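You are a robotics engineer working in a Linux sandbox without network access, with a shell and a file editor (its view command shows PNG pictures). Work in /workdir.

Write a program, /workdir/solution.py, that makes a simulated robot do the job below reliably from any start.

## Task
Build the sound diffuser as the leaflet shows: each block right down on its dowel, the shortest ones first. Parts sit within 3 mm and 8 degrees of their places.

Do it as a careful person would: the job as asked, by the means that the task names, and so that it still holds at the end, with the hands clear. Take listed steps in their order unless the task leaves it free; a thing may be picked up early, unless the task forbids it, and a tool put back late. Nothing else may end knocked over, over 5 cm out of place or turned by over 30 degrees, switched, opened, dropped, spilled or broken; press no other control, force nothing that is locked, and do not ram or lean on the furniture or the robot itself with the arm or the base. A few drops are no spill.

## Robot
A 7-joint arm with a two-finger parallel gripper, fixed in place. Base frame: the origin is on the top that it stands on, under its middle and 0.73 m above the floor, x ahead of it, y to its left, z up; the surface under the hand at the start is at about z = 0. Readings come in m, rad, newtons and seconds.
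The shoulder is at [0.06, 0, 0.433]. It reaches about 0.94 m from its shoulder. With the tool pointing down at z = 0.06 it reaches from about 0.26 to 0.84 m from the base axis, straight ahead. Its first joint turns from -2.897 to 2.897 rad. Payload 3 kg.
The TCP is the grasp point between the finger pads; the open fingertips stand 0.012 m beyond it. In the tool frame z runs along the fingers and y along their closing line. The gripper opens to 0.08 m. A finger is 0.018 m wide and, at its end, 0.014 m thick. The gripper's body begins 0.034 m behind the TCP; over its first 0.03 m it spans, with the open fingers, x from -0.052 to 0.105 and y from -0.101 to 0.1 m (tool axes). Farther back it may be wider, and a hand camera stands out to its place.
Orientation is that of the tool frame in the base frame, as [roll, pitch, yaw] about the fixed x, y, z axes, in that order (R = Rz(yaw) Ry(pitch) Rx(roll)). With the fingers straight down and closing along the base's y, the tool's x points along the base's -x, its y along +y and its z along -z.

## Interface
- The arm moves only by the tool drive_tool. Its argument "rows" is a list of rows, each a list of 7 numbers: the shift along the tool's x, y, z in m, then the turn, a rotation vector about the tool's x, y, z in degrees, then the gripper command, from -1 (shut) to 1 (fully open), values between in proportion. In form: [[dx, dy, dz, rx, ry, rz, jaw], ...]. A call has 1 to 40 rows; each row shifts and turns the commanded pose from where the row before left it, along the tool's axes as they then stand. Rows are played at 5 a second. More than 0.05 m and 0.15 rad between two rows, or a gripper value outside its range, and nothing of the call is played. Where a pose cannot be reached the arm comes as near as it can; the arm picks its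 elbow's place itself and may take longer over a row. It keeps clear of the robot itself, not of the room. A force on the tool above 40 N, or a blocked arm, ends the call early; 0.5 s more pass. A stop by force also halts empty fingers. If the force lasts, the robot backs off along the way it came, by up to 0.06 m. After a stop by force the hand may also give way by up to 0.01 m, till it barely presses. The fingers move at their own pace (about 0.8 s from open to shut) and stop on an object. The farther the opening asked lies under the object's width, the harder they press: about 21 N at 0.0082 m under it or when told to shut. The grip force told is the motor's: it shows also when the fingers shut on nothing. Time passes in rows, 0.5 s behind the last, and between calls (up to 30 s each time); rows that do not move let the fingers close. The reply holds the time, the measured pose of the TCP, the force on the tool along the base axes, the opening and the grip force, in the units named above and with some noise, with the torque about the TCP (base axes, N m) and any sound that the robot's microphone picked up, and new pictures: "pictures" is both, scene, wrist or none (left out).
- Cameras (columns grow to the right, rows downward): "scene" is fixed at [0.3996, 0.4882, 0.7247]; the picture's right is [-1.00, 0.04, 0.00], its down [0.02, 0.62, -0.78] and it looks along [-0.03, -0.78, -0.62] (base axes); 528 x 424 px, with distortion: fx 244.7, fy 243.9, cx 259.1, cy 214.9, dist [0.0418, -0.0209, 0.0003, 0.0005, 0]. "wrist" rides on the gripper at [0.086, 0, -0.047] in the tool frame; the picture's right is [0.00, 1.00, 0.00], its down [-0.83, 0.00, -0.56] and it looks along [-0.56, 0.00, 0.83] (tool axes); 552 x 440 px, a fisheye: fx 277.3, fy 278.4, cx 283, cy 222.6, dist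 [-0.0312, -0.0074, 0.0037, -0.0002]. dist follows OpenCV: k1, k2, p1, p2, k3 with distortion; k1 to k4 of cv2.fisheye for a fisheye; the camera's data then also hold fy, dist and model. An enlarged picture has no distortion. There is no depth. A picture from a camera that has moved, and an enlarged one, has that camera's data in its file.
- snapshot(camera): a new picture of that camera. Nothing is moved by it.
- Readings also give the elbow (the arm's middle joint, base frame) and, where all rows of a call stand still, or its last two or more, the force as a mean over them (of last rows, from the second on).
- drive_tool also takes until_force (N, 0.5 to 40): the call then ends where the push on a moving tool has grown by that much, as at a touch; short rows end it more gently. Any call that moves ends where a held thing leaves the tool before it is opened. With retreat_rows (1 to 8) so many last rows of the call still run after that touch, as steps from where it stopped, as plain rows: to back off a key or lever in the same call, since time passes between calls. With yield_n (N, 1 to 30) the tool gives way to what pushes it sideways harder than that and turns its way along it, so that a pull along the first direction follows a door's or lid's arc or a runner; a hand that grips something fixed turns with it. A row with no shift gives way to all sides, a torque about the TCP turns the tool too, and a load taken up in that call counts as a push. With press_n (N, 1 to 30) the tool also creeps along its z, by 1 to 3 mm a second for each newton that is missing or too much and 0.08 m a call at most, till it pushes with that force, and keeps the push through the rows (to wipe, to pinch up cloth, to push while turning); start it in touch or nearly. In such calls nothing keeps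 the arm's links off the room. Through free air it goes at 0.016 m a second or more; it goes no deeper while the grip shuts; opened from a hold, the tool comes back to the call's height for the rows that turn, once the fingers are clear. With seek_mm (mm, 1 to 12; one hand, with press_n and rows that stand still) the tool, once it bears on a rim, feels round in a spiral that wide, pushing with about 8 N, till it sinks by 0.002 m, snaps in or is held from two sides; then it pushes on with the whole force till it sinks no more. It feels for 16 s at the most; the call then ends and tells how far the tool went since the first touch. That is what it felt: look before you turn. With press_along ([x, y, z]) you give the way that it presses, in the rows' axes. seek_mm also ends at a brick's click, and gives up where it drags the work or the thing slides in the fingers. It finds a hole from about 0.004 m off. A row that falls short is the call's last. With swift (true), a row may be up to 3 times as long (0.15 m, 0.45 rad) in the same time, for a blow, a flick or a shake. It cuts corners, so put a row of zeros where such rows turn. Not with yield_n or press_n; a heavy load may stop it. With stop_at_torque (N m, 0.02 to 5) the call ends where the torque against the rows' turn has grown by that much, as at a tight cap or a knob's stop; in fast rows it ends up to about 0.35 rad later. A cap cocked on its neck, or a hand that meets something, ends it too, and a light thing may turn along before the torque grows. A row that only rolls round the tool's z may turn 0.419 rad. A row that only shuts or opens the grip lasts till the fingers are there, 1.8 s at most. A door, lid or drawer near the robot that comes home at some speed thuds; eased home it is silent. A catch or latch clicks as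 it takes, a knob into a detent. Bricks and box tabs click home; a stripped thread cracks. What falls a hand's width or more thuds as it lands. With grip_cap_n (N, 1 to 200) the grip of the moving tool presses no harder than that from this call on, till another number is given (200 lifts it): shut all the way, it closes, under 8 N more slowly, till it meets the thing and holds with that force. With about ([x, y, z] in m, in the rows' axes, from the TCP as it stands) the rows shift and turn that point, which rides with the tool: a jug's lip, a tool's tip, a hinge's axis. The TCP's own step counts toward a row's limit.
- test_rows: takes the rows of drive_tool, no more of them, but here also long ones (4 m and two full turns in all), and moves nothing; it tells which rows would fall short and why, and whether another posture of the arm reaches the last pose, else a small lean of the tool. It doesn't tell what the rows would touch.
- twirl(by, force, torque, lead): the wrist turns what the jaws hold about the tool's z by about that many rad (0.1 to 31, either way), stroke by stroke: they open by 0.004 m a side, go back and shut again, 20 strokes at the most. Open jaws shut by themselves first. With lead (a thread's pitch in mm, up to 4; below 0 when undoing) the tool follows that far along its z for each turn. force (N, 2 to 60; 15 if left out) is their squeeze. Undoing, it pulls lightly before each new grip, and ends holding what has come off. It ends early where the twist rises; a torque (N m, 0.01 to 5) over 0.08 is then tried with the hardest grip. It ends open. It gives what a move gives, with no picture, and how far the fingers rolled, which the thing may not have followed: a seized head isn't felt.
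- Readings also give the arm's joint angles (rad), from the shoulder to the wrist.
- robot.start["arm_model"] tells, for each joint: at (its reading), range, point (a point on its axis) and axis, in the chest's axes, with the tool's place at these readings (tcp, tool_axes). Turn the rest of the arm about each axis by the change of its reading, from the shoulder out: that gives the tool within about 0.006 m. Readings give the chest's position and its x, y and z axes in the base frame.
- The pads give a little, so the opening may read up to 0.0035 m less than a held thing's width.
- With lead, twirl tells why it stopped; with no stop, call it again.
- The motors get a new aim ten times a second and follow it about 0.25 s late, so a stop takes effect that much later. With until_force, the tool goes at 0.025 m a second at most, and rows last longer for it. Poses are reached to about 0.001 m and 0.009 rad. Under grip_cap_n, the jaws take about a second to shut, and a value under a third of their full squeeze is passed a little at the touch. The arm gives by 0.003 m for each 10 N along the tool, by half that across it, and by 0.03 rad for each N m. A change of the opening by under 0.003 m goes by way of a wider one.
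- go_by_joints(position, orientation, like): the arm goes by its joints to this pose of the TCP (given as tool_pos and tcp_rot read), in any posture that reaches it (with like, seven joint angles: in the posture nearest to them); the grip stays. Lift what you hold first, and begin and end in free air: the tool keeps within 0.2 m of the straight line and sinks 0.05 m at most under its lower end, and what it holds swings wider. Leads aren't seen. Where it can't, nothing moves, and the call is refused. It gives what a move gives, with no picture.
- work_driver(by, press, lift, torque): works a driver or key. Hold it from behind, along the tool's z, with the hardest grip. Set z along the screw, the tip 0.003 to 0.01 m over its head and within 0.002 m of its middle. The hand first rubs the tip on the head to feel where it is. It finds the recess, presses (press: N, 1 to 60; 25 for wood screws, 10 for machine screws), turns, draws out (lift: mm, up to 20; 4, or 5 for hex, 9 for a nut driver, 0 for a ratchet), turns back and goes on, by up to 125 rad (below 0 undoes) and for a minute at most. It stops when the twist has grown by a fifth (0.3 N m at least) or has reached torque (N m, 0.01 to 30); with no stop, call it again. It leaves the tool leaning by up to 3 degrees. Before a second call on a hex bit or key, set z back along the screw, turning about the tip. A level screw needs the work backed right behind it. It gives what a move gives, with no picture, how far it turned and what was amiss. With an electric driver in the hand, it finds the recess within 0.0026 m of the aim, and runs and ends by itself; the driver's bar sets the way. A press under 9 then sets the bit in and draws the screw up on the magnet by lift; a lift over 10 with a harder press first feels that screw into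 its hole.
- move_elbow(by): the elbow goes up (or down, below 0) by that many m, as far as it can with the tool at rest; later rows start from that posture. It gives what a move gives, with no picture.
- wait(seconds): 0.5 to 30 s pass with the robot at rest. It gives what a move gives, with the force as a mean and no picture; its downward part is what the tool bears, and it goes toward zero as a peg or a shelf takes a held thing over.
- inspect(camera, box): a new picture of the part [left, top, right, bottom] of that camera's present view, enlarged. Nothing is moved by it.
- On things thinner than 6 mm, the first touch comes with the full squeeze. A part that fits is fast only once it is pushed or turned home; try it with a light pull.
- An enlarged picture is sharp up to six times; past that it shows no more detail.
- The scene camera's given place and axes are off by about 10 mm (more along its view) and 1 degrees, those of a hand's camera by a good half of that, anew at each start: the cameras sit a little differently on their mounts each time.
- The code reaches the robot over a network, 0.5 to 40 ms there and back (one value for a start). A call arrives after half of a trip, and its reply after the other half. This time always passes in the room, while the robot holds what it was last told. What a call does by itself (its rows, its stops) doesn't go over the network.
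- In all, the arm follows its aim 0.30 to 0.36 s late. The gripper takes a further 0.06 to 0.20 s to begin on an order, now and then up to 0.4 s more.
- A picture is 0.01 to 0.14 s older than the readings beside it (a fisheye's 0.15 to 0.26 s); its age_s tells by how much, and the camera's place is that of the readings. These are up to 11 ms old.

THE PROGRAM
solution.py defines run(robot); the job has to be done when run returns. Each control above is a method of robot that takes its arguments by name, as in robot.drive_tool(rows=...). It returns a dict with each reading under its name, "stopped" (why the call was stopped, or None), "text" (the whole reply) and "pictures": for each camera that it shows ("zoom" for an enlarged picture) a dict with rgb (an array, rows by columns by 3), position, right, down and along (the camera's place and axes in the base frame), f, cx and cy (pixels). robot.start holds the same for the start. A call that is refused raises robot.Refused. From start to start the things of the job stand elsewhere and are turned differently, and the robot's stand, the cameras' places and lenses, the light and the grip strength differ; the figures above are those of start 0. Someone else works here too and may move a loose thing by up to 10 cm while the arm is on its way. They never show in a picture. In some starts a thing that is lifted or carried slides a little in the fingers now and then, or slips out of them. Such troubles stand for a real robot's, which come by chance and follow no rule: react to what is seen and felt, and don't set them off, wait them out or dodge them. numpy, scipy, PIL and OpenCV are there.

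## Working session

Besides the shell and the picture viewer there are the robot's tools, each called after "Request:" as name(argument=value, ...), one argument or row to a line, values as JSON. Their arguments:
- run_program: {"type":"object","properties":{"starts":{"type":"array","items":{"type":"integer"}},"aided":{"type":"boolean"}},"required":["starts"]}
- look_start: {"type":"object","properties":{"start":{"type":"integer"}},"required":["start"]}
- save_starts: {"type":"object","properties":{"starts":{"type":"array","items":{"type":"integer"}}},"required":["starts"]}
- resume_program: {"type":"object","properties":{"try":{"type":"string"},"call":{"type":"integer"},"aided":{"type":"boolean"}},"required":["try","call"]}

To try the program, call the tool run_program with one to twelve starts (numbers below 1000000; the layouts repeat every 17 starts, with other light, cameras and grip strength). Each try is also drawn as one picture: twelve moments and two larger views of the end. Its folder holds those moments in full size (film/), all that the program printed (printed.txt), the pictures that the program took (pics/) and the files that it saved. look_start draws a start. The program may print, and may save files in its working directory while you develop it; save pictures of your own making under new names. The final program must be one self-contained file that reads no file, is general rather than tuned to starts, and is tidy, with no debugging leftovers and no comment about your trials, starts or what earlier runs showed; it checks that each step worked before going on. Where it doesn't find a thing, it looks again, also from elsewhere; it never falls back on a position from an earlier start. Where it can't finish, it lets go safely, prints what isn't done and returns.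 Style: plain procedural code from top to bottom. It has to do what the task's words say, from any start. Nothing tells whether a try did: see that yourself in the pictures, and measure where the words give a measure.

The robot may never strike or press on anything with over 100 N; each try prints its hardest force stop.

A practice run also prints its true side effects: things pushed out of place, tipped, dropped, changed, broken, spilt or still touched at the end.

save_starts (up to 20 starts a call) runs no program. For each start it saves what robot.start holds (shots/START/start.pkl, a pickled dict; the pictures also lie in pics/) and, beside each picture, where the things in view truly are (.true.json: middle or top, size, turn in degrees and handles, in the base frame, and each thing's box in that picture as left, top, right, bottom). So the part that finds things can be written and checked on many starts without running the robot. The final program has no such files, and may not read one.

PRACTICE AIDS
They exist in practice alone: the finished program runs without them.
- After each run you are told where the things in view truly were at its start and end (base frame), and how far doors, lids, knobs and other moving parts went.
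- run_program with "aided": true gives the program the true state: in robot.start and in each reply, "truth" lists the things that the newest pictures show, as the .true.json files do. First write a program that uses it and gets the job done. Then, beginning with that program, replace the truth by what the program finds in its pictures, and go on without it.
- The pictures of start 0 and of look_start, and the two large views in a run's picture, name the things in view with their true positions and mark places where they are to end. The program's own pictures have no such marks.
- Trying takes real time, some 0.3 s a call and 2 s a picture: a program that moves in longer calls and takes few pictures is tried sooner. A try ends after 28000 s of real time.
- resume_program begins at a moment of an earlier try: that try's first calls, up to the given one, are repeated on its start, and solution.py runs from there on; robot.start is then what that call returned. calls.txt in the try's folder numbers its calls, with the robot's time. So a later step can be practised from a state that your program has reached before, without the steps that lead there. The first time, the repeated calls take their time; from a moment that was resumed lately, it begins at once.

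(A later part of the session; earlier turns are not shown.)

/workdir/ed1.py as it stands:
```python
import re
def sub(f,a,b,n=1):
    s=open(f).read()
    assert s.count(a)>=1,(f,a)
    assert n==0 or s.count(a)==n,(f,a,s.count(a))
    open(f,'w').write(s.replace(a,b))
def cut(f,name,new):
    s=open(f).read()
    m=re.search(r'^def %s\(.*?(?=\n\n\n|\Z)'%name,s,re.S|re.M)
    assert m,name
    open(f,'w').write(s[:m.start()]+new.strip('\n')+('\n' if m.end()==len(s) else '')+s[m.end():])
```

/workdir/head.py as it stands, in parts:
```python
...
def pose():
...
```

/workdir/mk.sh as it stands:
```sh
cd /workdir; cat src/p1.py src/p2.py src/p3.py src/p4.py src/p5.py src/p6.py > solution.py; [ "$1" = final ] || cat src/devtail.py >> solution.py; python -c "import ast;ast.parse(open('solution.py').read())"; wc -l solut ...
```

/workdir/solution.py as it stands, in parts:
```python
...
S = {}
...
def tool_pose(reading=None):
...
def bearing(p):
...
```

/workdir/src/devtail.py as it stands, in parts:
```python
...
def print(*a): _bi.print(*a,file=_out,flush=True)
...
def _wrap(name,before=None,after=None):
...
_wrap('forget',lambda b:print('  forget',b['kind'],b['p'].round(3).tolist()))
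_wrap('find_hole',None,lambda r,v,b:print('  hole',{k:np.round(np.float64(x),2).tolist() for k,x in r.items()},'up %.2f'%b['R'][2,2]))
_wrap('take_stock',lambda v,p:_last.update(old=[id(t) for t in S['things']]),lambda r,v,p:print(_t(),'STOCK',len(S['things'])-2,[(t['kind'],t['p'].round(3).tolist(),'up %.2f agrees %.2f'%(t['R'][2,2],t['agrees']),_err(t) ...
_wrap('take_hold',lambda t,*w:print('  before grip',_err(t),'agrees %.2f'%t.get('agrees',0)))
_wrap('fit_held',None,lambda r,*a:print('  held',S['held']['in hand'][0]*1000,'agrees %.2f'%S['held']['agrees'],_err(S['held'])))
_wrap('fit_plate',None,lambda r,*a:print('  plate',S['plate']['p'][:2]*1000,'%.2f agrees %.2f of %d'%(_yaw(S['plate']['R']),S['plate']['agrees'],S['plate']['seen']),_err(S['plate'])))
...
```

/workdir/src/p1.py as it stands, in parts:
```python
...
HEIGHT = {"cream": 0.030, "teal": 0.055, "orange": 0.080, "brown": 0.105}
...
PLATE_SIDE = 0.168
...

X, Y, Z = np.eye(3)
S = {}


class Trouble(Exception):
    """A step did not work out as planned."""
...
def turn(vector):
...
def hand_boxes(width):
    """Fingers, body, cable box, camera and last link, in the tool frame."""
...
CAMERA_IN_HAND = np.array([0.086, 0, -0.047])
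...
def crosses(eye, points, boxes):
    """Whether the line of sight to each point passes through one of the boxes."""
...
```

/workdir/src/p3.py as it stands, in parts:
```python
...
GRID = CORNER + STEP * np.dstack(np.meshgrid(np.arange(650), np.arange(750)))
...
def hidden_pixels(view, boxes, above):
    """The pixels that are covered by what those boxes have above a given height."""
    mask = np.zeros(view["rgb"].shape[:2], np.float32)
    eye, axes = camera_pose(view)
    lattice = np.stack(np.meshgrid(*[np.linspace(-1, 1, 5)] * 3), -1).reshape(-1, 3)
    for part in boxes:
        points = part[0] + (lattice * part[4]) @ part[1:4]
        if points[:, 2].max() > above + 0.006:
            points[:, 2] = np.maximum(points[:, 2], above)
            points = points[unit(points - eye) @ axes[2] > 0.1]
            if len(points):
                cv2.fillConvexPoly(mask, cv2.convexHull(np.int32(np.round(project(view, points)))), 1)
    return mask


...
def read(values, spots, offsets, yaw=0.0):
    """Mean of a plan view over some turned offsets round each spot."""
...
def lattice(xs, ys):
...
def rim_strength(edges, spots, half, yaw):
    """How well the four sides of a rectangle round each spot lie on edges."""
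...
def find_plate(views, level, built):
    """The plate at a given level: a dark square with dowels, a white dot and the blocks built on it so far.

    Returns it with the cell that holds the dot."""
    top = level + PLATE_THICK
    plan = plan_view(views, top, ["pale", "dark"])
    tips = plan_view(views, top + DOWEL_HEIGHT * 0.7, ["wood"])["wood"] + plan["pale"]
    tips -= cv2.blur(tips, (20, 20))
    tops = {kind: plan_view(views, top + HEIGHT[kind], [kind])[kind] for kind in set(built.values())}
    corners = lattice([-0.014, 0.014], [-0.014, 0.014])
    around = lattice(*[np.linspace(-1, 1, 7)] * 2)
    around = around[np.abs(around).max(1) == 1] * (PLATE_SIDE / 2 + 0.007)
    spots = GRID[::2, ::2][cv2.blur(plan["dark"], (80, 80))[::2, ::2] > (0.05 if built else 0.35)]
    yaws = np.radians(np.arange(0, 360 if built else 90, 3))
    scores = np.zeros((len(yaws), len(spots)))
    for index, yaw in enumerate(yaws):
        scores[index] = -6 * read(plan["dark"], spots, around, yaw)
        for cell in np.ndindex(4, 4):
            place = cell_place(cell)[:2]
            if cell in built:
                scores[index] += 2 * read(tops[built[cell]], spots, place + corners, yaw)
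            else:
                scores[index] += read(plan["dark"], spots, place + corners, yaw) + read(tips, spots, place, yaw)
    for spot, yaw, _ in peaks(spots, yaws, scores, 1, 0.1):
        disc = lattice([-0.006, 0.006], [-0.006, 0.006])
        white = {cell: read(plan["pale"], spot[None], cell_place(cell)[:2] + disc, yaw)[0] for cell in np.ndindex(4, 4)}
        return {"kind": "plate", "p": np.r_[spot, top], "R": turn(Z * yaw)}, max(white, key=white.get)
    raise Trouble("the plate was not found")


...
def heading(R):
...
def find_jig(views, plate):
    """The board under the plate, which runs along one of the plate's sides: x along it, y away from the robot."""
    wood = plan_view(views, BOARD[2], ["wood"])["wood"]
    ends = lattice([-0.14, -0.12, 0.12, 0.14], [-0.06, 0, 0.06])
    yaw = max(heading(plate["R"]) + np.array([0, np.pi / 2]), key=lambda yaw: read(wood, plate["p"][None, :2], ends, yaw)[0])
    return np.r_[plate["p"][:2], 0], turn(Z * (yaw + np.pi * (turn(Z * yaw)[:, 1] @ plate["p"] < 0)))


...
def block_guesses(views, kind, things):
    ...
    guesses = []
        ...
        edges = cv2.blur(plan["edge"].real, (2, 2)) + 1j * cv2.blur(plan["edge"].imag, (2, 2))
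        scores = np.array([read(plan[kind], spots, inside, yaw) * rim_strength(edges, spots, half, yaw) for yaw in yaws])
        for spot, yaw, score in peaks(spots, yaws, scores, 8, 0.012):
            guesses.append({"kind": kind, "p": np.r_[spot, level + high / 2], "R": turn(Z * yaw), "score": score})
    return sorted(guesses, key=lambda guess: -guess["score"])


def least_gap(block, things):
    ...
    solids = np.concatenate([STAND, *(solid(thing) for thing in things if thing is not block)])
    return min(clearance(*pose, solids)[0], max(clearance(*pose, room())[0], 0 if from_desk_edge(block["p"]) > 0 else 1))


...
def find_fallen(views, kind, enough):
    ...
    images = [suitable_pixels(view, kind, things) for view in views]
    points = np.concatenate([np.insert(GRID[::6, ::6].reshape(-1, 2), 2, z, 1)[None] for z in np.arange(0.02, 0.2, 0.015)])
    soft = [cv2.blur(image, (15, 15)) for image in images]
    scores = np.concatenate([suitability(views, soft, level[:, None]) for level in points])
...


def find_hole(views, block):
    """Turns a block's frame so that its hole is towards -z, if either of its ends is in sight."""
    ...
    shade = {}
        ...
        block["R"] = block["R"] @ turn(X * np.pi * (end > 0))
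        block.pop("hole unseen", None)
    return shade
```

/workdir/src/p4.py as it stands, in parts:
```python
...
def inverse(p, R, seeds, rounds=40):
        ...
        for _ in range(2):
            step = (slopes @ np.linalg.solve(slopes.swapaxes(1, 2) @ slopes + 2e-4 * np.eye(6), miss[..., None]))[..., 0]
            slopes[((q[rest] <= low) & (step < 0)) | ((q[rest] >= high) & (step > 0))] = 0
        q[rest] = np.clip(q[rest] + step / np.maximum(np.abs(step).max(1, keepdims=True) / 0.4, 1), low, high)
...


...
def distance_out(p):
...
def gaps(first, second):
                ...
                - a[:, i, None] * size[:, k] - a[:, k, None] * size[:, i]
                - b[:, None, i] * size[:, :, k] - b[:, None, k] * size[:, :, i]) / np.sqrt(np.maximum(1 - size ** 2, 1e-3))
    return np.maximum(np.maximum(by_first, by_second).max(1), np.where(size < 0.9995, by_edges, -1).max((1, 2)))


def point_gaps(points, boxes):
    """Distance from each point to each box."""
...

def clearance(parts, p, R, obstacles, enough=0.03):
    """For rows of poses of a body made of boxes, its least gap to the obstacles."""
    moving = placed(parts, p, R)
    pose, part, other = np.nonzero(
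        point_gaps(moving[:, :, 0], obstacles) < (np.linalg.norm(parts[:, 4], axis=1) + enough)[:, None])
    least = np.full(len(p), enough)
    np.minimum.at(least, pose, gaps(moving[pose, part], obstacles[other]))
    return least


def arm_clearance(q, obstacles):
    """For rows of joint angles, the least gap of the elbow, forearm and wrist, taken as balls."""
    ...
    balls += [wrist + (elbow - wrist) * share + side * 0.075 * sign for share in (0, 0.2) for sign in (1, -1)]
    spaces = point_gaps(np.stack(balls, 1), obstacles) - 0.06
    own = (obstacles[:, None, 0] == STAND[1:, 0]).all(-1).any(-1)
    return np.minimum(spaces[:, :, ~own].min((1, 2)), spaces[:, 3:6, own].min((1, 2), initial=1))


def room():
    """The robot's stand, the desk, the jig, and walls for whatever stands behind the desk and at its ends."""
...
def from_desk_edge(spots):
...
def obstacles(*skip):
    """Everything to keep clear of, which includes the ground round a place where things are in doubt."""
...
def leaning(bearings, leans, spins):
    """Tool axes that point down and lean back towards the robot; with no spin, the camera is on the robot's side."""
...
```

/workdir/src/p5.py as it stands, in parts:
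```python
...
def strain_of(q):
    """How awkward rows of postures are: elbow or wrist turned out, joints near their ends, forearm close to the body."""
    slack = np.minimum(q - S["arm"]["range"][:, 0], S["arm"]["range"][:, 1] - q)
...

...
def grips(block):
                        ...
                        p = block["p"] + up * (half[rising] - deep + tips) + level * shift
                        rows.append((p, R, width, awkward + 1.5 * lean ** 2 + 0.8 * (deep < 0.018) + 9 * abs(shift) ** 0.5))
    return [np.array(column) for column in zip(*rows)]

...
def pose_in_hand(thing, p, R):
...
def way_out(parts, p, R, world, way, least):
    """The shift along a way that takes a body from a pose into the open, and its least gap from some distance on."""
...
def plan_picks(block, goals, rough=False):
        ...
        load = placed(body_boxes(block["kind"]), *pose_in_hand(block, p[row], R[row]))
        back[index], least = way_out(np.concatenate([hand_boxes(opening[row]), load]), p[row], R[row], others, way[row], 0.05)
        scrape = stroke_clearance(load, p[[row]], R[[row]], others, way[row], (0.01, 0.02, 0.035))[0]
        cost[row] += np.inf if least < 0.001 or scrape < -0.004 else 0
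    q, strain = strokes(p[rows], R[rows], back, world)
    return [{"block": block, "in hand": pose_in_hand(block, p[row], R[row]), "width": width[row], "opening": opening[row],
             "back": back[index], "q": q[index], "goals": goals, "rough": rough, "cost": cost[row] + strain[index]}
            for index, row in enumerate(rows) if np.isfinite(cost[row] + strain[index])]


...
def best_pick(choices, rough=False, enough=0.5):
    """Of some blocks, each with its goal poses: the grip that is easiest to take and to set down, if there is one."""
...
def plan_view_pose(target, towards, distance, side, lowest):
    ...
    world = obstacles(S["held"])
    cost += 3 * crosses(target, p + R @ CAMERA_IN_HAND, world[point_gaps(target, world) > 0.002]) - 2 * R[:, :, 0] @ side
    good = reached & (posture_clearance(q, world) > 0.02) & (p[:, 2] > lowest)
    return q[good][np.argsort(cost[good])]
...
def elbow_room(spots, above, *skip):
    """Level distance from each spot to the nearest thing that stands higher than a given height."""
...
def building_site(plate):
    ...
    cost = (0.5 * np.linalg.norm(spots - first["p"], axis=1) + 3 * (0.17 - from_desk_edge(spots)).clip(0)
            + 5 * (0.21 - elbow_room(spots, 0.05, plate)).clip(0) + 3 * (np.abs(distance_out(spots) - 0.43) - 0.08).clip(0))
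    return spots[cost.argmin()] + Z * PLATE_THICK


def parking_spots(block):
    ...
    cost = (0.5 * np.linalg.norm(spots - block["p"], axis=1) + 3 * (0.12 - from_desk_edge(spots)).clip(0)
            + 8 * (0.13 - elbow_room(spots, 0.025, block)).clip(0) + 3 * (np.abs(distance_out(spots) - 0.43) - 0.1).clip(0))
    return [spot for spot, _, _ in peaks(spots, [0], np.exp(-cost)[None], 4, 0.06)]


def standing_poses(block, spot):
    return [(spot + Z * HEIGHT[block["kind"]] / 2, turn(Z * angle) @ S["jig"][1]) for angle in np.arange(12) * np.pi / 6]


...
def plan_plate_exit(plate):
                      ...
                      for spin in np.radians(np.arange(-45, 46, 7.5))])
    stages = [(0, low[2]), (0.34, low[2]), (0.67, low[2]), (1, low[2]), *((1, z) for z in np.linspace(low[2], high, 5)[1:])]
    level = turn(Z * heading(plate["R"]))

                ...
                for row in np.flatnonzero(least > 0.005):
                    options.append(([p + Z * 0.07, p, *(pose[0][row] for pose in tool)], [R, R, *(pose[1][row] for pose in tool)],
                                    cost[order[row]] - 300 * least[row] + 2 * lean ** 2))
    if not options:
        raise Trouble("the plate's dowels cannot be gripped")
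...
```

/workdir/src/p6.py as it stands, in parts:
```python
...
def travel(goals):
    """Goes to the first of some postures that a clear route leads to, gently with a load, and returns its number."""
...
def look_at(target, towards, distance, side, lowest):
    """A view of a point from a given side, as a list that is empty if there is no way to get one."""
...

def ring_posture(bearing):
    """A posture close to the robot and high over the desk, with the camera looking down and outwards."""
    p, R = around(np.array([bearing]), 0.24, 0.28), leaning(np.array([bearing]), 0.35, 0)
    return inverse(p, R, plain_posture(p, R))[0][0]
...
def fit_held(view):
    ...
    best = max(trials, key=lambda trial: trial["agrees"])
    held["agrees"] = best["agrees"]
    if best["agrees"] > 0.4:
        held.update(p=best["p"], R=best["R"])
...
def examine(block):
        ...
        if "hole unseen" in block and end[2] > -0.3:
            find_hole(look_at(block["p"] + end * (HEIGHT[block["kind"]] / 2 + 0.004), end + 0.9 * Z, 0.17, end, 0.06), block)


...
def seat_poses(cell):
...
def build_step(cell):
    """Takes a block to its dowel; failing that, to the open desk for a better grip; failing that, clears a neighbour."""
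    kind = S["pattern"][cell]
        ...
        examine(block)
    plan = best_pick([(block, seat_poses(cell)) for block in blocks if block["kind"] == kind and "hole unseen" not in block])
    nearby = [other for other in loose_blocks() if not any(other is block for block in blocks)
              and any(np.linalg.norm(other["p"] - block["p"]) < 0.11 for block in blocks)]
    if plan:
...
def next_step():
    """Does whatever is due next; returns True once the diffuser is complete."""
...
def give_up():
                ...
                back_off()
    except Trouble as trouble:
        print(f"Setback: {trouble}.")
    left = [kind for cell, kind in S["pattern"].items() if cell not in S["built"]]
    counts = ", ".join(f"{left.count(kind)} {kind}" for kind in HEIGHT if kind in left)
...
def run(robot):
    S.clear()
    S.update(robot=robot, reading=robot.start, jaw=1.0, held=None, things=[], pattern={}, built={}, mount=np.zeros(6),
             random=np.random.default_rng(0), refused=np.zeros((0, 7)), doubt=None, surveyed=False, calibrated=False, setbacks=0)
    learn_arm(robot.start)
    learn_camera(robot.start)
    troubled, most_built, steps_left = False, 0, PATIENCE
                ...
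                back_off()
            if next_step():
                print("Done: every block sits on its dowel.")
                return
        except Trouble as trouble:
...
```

```bash
cd /workdir; cat > e.py <<'E'
exec(open('ed1.py').read())
sub('src/p6.py','    held["agrees"] = best["agrees"]\n','')
sub('src/p3.py','        block.pop("hole unseen", None)\n    return shade\n','        block.pop("hole unseen", None)\n')
sub('src/devtail.py',"""_wrap('find_hole',None,lambda r,v,b:print('  hole',{k:np.round(np.float64(x),2).tolist() for k,x in r.items()},'up %.2f'%b['R'][2,2]))\n""","""_wrap('find_hole',None,lambda r,v,b:(b['R'][2,2]<0.99 or 'hole unseen' in b) and print('  hole','unseen'*('hole unseen' in b),b['R'][:,2]))\n""")
sub('src/devtail.py',"'agrees %.2f'%S['held']['agrees'],","")
sub('src/p6.py','''            if next_step():
                print("Done''','''            if next_step():
                travel([ring_posture(bearing(tool_pose()[0]))])
                print("Done''')
sub('src/p6.py','''        except Trouble as trouble:
            print(f"Setback: {trouble}.")
            S["setbacks"] += 1''','''        except (Trouble, ValueError) as trouble:
            print(f"Setback: {trouble}.")
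            S["setbacks"] += 1''')
E
python e.py; sh mk.sh final; awk 'length>120{print FILENAME":"FNR": "length}' src/p?.py; python - <<'E'
import ast,re
s=open('/workdir/solution.py').read(); t=ast.parse(s)
names=[n.name for n in t.body if isinstance(n,(ast.FunctionDef,ast.ClassDef))]+[x.id for n in t.body if isinstance(n,ast.Assign) for tt in n.targets for x in ast.walk(tt) if isinstance(x,ast.Name)]
for n in names:
    if len(re.findall(r'\b%s\b'%n,s))<2: print('unused',n)
for f in t.body:
    if isinstance(f,ast.FunctionDef):
        st={x.id for x in ast.walk(f) if isinstance(x,ast.Name) and isinstance(x.ctx,ast.Store)}|{a.arg for a in f.args.args}
        ld={x.id for x in ast.walk(f) if isinstance(x,ast.Name) and isinstance(x.ctx,ast.Load)}
        if st-ld-{'_'}: print(f.name,'unused',st-ld-{'_'})
        if st&set(names): print(f.name,'shadows',st&set(names))
E
```

```text
1940 solution.py
src/p3.py:240: 125
src/p3.py:275: 121
src/p3.py:285: 121
src/p3.py:354: 123
src/p4.py:39: 121
src/p4.py:73: 123
src/p5.py:12: 121
src/p5.py:61: 124
src/p5.py:132: 126
src/p5.py:136: 122
src/p5.py:181: 121
src/p5.py:209: 124
src/p5.py:221: 124
src/p5.py:226: 121
src/p5.py:258: 124
src/p5.py:283: 130
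src/p6.py:353: 125
src/p6.py:556: 121
src/p6.py:565: 125
src/p6.py:641: 129
unused run
match_dot unused {'reach'}
hidden_pixels shadows {'lattice'}
find_plate shadows {'around'}
clearance shadows {'obstacles'}
arm_clearance shadows {'obstacles'}
ring_posture shadows {'bearing'}
```

```bash
cd /workdir; cat > e.py <<'E'
exec(open('ed1.py').read())
f='src/p3.py'
sub(f,'''    yaw = max(heading(plate["R"]) + np.array([0, np.pi / 2]), key=lambda yaw: read(wood, plate["p"][None, :2], ends, yaw)[0])
''','''    yaws = heading(plate["R"]) + np.array([0, np.pi / 2])
    yaw = max(yaws, key=lambda yaw: read(wood, plate["p"][None, :2], ends, yaw)[0])
''')
sub(f,'''        scores = np.array([read(plan[kind], spots, inside, yaw) * rim_strength(edges, spots, half, yaw) for yaw in yaws])
''','''        scores = np.array([read(plan[kind], spots, inside, yaw) * rim_strength(edges, spots, half, yaw)
                           for yaw in yaws])
''')
sub(f,'''    return min(clearance(*pose, solids)[0], max(clearance(*pose, room())[0], 0 if from_desk_edge(block["p"]) > 0 else 1))
''','''    from_room = max(clearance(*pose, room())[0], 0) if from_desk_edge(block["p"]) > 0 else 1
    return min(clearance(*pose, solids)[0], from_room)
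''')
sub(f,'''    points = np.concatenate([np.insert(GRID[::6, ::6].reshape(-1, 2), 2, z, 1)[None] for z in np.arange(0.02, 0.2, 0.015)])
''','''    points = np.array([np.insert(GRID[::6, ::6].reshape(-1, 2), 2, z, 1) for z in np.arange(0.02, 0.2, 0.015)])
''')
sub(f,'''    lattice = np.stack(np.meshgrid(*[np.linspace(-1, 1, 5)] * 3), -1).reshape(-1, 3)
''','''    cube = np.stack(np.meshgrid(*[np.linspace(-1, 1, 5)] * 3), -1).reshape(-1, 3)
''')
sub(f,"(lattice * part[4])","(cube * part[4])")
sub(f,'''    around = lattice(*[np.linspace(-1, 1, 7)] * 2)
    around = around[np.abs(around).max(1) == 1] * (PLATE_SIDE / 2 + 0.007)
''','''    border = lattice(*[np.linspace(-1, 1, 7)] * 2)
    border = border[np.abs(border).max(1) == 1] * (PLATE_SIDE / 2 + 0.007)
''')
sub(f,"spots, around, yaw","spots, border, yaw")
f='src/p4.py'
sub(f,'''            step = (slopes @ np.linalg.solve(slopes.swapaxes(1, 2) @ slopes + 2e-4 * np.eye(6), miss[..., None]))[..., 0]
''','''            damped = slopes.swapaxes(1, 2) @ slopes + 2e-4 * np.eye(6)
            step = (slopes @ np.linalg.solve(damped, miss[..., None]))[..., 0]
''')
sub(f,'''                - b[:, None, i] * size[:, :, k] - b[:, None, k] * size[:, :, i]) / np.sqrt(np.maximum(1 - size ** 2, 1e-3))
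''','''                - b[:, None, i] * size[:, :, k] - b[:, None, k] * size[:, :, i])
    by_edges /= np.sqrt(np.maximum(1 - size ** 2, 1e-3))
''')
sub(f,"def clearance(parts, p, R, obstacles, enough=0.03):","def clearance(parts, p, R, world, enough=0.03):")
sub(f,"its least gap to the obstacles.","its least gap to the boxes of the world.")
sub(f,"point_gaps(moving[:, :, 0], obstacles)","point_gaps(moving[:, :, 0], world)")
sub(f,"obstacles[other]","world[other]")
sub(f,"def arm_clearance(q, obstacles):","def arm_clearance(q, world):")
sub(f,"point_gaps(np.stack(balls, 1), obstacles)","point_gaps(np.stack(balls, 1), world)")
sub(f,"(obstacles[:, None, 0] ==","(world[:, None, 0] ==")
f='src/p5.py'
sub(f,"How awkward rows of postures are: elbow or wrist turned out, joints near their ends, forearm close to the body.","How awkward rows of postures are: elbow or wrist turned out, joints near their ends, forearm near the body.")
sub(f,'''                        rows.append((p, R, width, awkward + 1.5 * lean ** 2 + 0.8 * (deep < 0.018) + 9 * abs(shift) ** 0.5))
''','''                        cost = awkward + 1.5 * lean ** 2 + 0.8 * (deep < 0.018) + 9 * abs(shift) ** 0.5
                        rows.append((p, R, width, cost))
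''')
sub(f,'''        back[index], least = way_out(np.concatenate([hand_boxes(opening[row]), load]), p[row], R[row], others, way[row], 0.05)
''','''        parts = np.concatenate([hand_boxes(opening[row]), load])
        back[index], least = way_out(parts, p[row], R[row], others, way[row], 0.05)
''')
sub(f,'''    return [{"block": block, "in hand": pose_in_hand(block, p[row], R[row]), "width": width[row], "opening": opening[row],
             "back": back[index], "q": q[index], "goals": goals, "rough": rough, "cost": cost[row] + strain[index]}
''','''    return [{"block": block, "in hand": pose_in_hand(block, p[row], R[row]), "width": width[row],
             "opening": opening[row], "back": back[index], "q": q[index], "goals": goals, "rough": rough,
             "cost": cost[row] + strain[index]}
''')
sub(f,'''    cost += 3 * crosses(target, p + R @ CAMERA_IN_HAND, world[point_gaps(target, world) > 0.002]) - 2 * R[:, :, 0] @ side
''','''    hidden = crosses(target, p + R @ CAMERA_IN_HAND, world[point_gaps(target, world) > 0.002])
    cost += 3 * hidden - 2 * R[:, :, 0] @ side
''')
sub(f,'''            + 5 * (0.21 - elbow_room(spots, 0.05, plate)).clip(0) + 3 * (np.abs(distance_out(spots) - 0.43) - 0.08).clip(0))
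''','''            + 5 * (0.21 - elbow_room(spots, 0.05, plate)).clip(0)
            + 3 * (np.abs(distance_out(spots) - 0.43) - 0.08).clip(0))
''')
sub(f,'''            + 8 * (0.13 - elbow_room(spots, 0.025, block)).clip(0) + 3 * (np.abs(distance_out(spots) - 0.43) - 0.1).clip(0))
''','''            + 8 * (0.13 - elbow_room(spots, 0.025, block)).clip(0)
            + 3 * (np.abs(distance_out(spots) - 0.43) - 0.1).clip(0))
''')
sub(f,'''    return [(spot + Z * HEIGHT[block["kind"]] / 2, turn(Z * angle) @ S["jig"][1]) for angle in np.arange(12) * np.pi / 6]
''','''    middle = spot + Z * HEIGHT[block["kind"]] / 2
    return [(middle, turn(Z * angle) @ S["jig"][1]) for angle in np.arange(12) * np.pi / 6]
''')
sub(f,'''    stages = [(0, low[2]), (0.34, low[2]), (0.67, low[2]), (1, low[2]), *((1, z) for z in np.linspace(low[2], high, 5)[1:])]
''','''    stages = [(share, low[2]) for share in (0, 0.34, 0.67)] + [(1, z) for z in np.linspace(low[2], high, 5)]
''')
sub(f,'''                    options.append(([p + Z * 0.07, p, *(pose[0][row] for pose in tool)], [R, R, *(pose[1][row] for pose in tool)],
''','''                    options.append(([p + Z * 0.07, p, *(pose[0][row] for pose in tool)],
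                                    [R, R, *(pose[1][row] for pose in tool)],
''')
f='src/p6.py'
sub(f,'''def ring_posture(bearing):''','''def ring_posture(angle):''')
sub(f,'''around(np.array([bearing]), 0.24, 0.28), leaning(np.array([bearing]), 0.35, 0)''','''around(np.array([angle]), 0.24, 0.28), leaning(np.array([angle]), 0.35, 0)''')
sub(f,'''            find_hole(look_at(block["p"] + end * (HEIGHT[block["kind"]] / 2 + 0.004), end + 0.9 * Z, 0.17, end, 0.06), block)
''','''            face = block["p"] + end * (HEIGHT[block["kind"]] / 2 + 0.004)
            find_hole(look_at(face, end + 0.9 * Z, 0.17, end, 0.06), block)
''')
sub(f,"Takes a block to its dowel; failing that, to the open desk for a better grip; failing that, clears a neighbour.","Takes a block to its dowel; failing that, to the open desk for a better grip; or else clears a neighbour.")
sub(f,'''    plan = best_pick([(block, seat_poses(cell)) for block in blocks if block["kind"] == kind and "hole unseen" not in block])
''','''    plan = best_pick([(block, seat_poses(cell)) for block in blocks
                      if block["kind"] == kind and "hole unseen" not in block])
''')
sub(f,'''    S.update(robot=robot, reading=robot.start, jaw=1.0, held=None, things=[], pattern={}, built={}, mount=np.zeros(6),
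             random=np.random.default_rng(0), refused=np.zeros((0, 7)), doubt=None, surveyed=False, calibrated=False, setbacks=0)
''','''    S.update(robot=robot, reading=robot.start, jaw=1.0, held=None, things=[], pattern={}, built={}, mount=np.zeros(6),
             random=np.random.default_rng(0), refused=np.zeros((0, 7)), doubt=None, surveyed=False, calibrated=False,
             setbacks=0)
''')
sub('src/p1.py','''X, Y, Z = np.eye(3)
S = {}
''','''X, Y, Z = np.eye(3)

# What is known during a run: the latest readings, the things and their poses, the pattern and what is built of it.
S = {}
''')
E
python e.py; sh mk.sh final; awk 'length>120{print FILENAME":"FNR": "length}' src/p?.py; cat t44.py | head -30; python t44.py 2>&1 | tail -8; cat > verify.py <<'E'
"""checks true end positions (pasted or from run folder text) against the pattern"""
import sys,os
print(os.listdir(sys.argv[1]))
E
python verify.py runs/022_start30
```

```text
1958 solution.py
PARTS=['p1','p2','p3','p4','p5','p6']
exec(open('dev.py').read())
def show(pl):
    if not pl: return None
    p,R=tool_for(pl['in hand'],pl['block']['p'],pl['block']['R']); ld=plan_landing(pl['block'],pl['in hand'],pl['width'],pl['goals'])[0]
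    return pl['block']['kind'],'rough'*pl['rough'],'z',R[:,2].round(2).tolist(),'y',R[:,1].round(2).tolist(),'open %.3f cost %.1f'%(pl['opening'],pl['cost']),pl['q'].round(1).tolist(),'land',ld[1].round(1).tolist(),'%.1f'%ld[2]
if __name__=='__main__':
    L=load_log('020_start0'); ns=sorted(L); n=[n for n in ns if len(L[n]['S']['built'])==11][0]; at(L[n]); S['setbacks']=0
    t=time.time(); print(show(best_pick([(b,seat_poses((0,0))) for b in loose_blocks() if b['kind']=='brown'])),time.time()-t)
    L=load_log('020_start8'); ns=sorted(L); at(L[ns[-1]]); S['setbacks']=0; b=loose_blocks()[0]
    t=time.time(); print(len(plan_picks(b,[(b['p']+Z,b['R'])])),time.time()-t)
    for sp in parking_spots(b):
        t=time.time(); pl=best_pick([(b,unchanged_poses(b,sp))],True); print(sp,show(pl),time.time()-t)
('brown', '', 'z', [0.13, 0.12, -0.98], 'y', [0.67, -0.74, 0.0], 'open 0.058 cost 0.4', [-1.7, 0.3, 0.0, 2.5, 0.2, 0.5, 0.5], 'land', [1.0, -0.2, -0.0, 2.9, 0.1, 0.6, 0.1], '1.8') 4.698218822479248
0 0.052366018295288086
[ 0.06 -0.34  0.01] ('brown', 'rough', 'z', [0.71, -0.08, -0.7], 'y', [-0.02, -1.0, 0.1], 'open 0.080 cost 8.3', [-2.7, 1.1, 0.8, 2.8, -0.3, -0.1, 1.3], 'land', [-2.3, 0.7, 0.5, 2.3, -0.0, 0.9, 0.3], '2.2') 1.534623622894287
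[ 0.01 -0.39  0.01] ('brown', 'rough', 'z', [0.58, -0.13, -0.81], 'y', [0.02, -0.99, 0.17], 'open 0.080 cost 7.5', [-2.5, 0.9, 0.6, 2.7, -0.4, -0.3, 1.5], 'land', [-1.7, 0.7, -0.0, 2.1, 0.4, 0.9, -0.1], '1.9') 1.4417531490325928
[-0.01 -0.33  0.01] ('brown', 'rough', 'z', [0.82, 0.05, -0.57], 'y', [0.02, -1.0, -0.06], 'open 0.080 cost 9.0', [-1.6, 0.6, -0.1, 2.5, 1.4, 1.0, 0.1], 'land', [-1.8, 0.8, -0.0, 2.0, 0.2, 1.3, 0.1], '1.8') 1.6523754596710205
[-0.03 -0.43  0.01] ('brown', 'rough', 'z', [0.73, -0.13, -0.68], 'y', [0.11, -0.95, 0.3], 'open 0.080 cost 7.5', [-2.8, 1.1, 0.7, 2.7, -0.6, -0.1, 1.2], 'land', [-1.8, 0.8, -0.1, 1.9, 0.3, 1.3, -0.3], '2.1') 1.069197177886963
['film', 'dev.txt', 'calls.txt', 'solution.py', 'printed.txt', 'pics', 'log.pkl', 'film.png']
```

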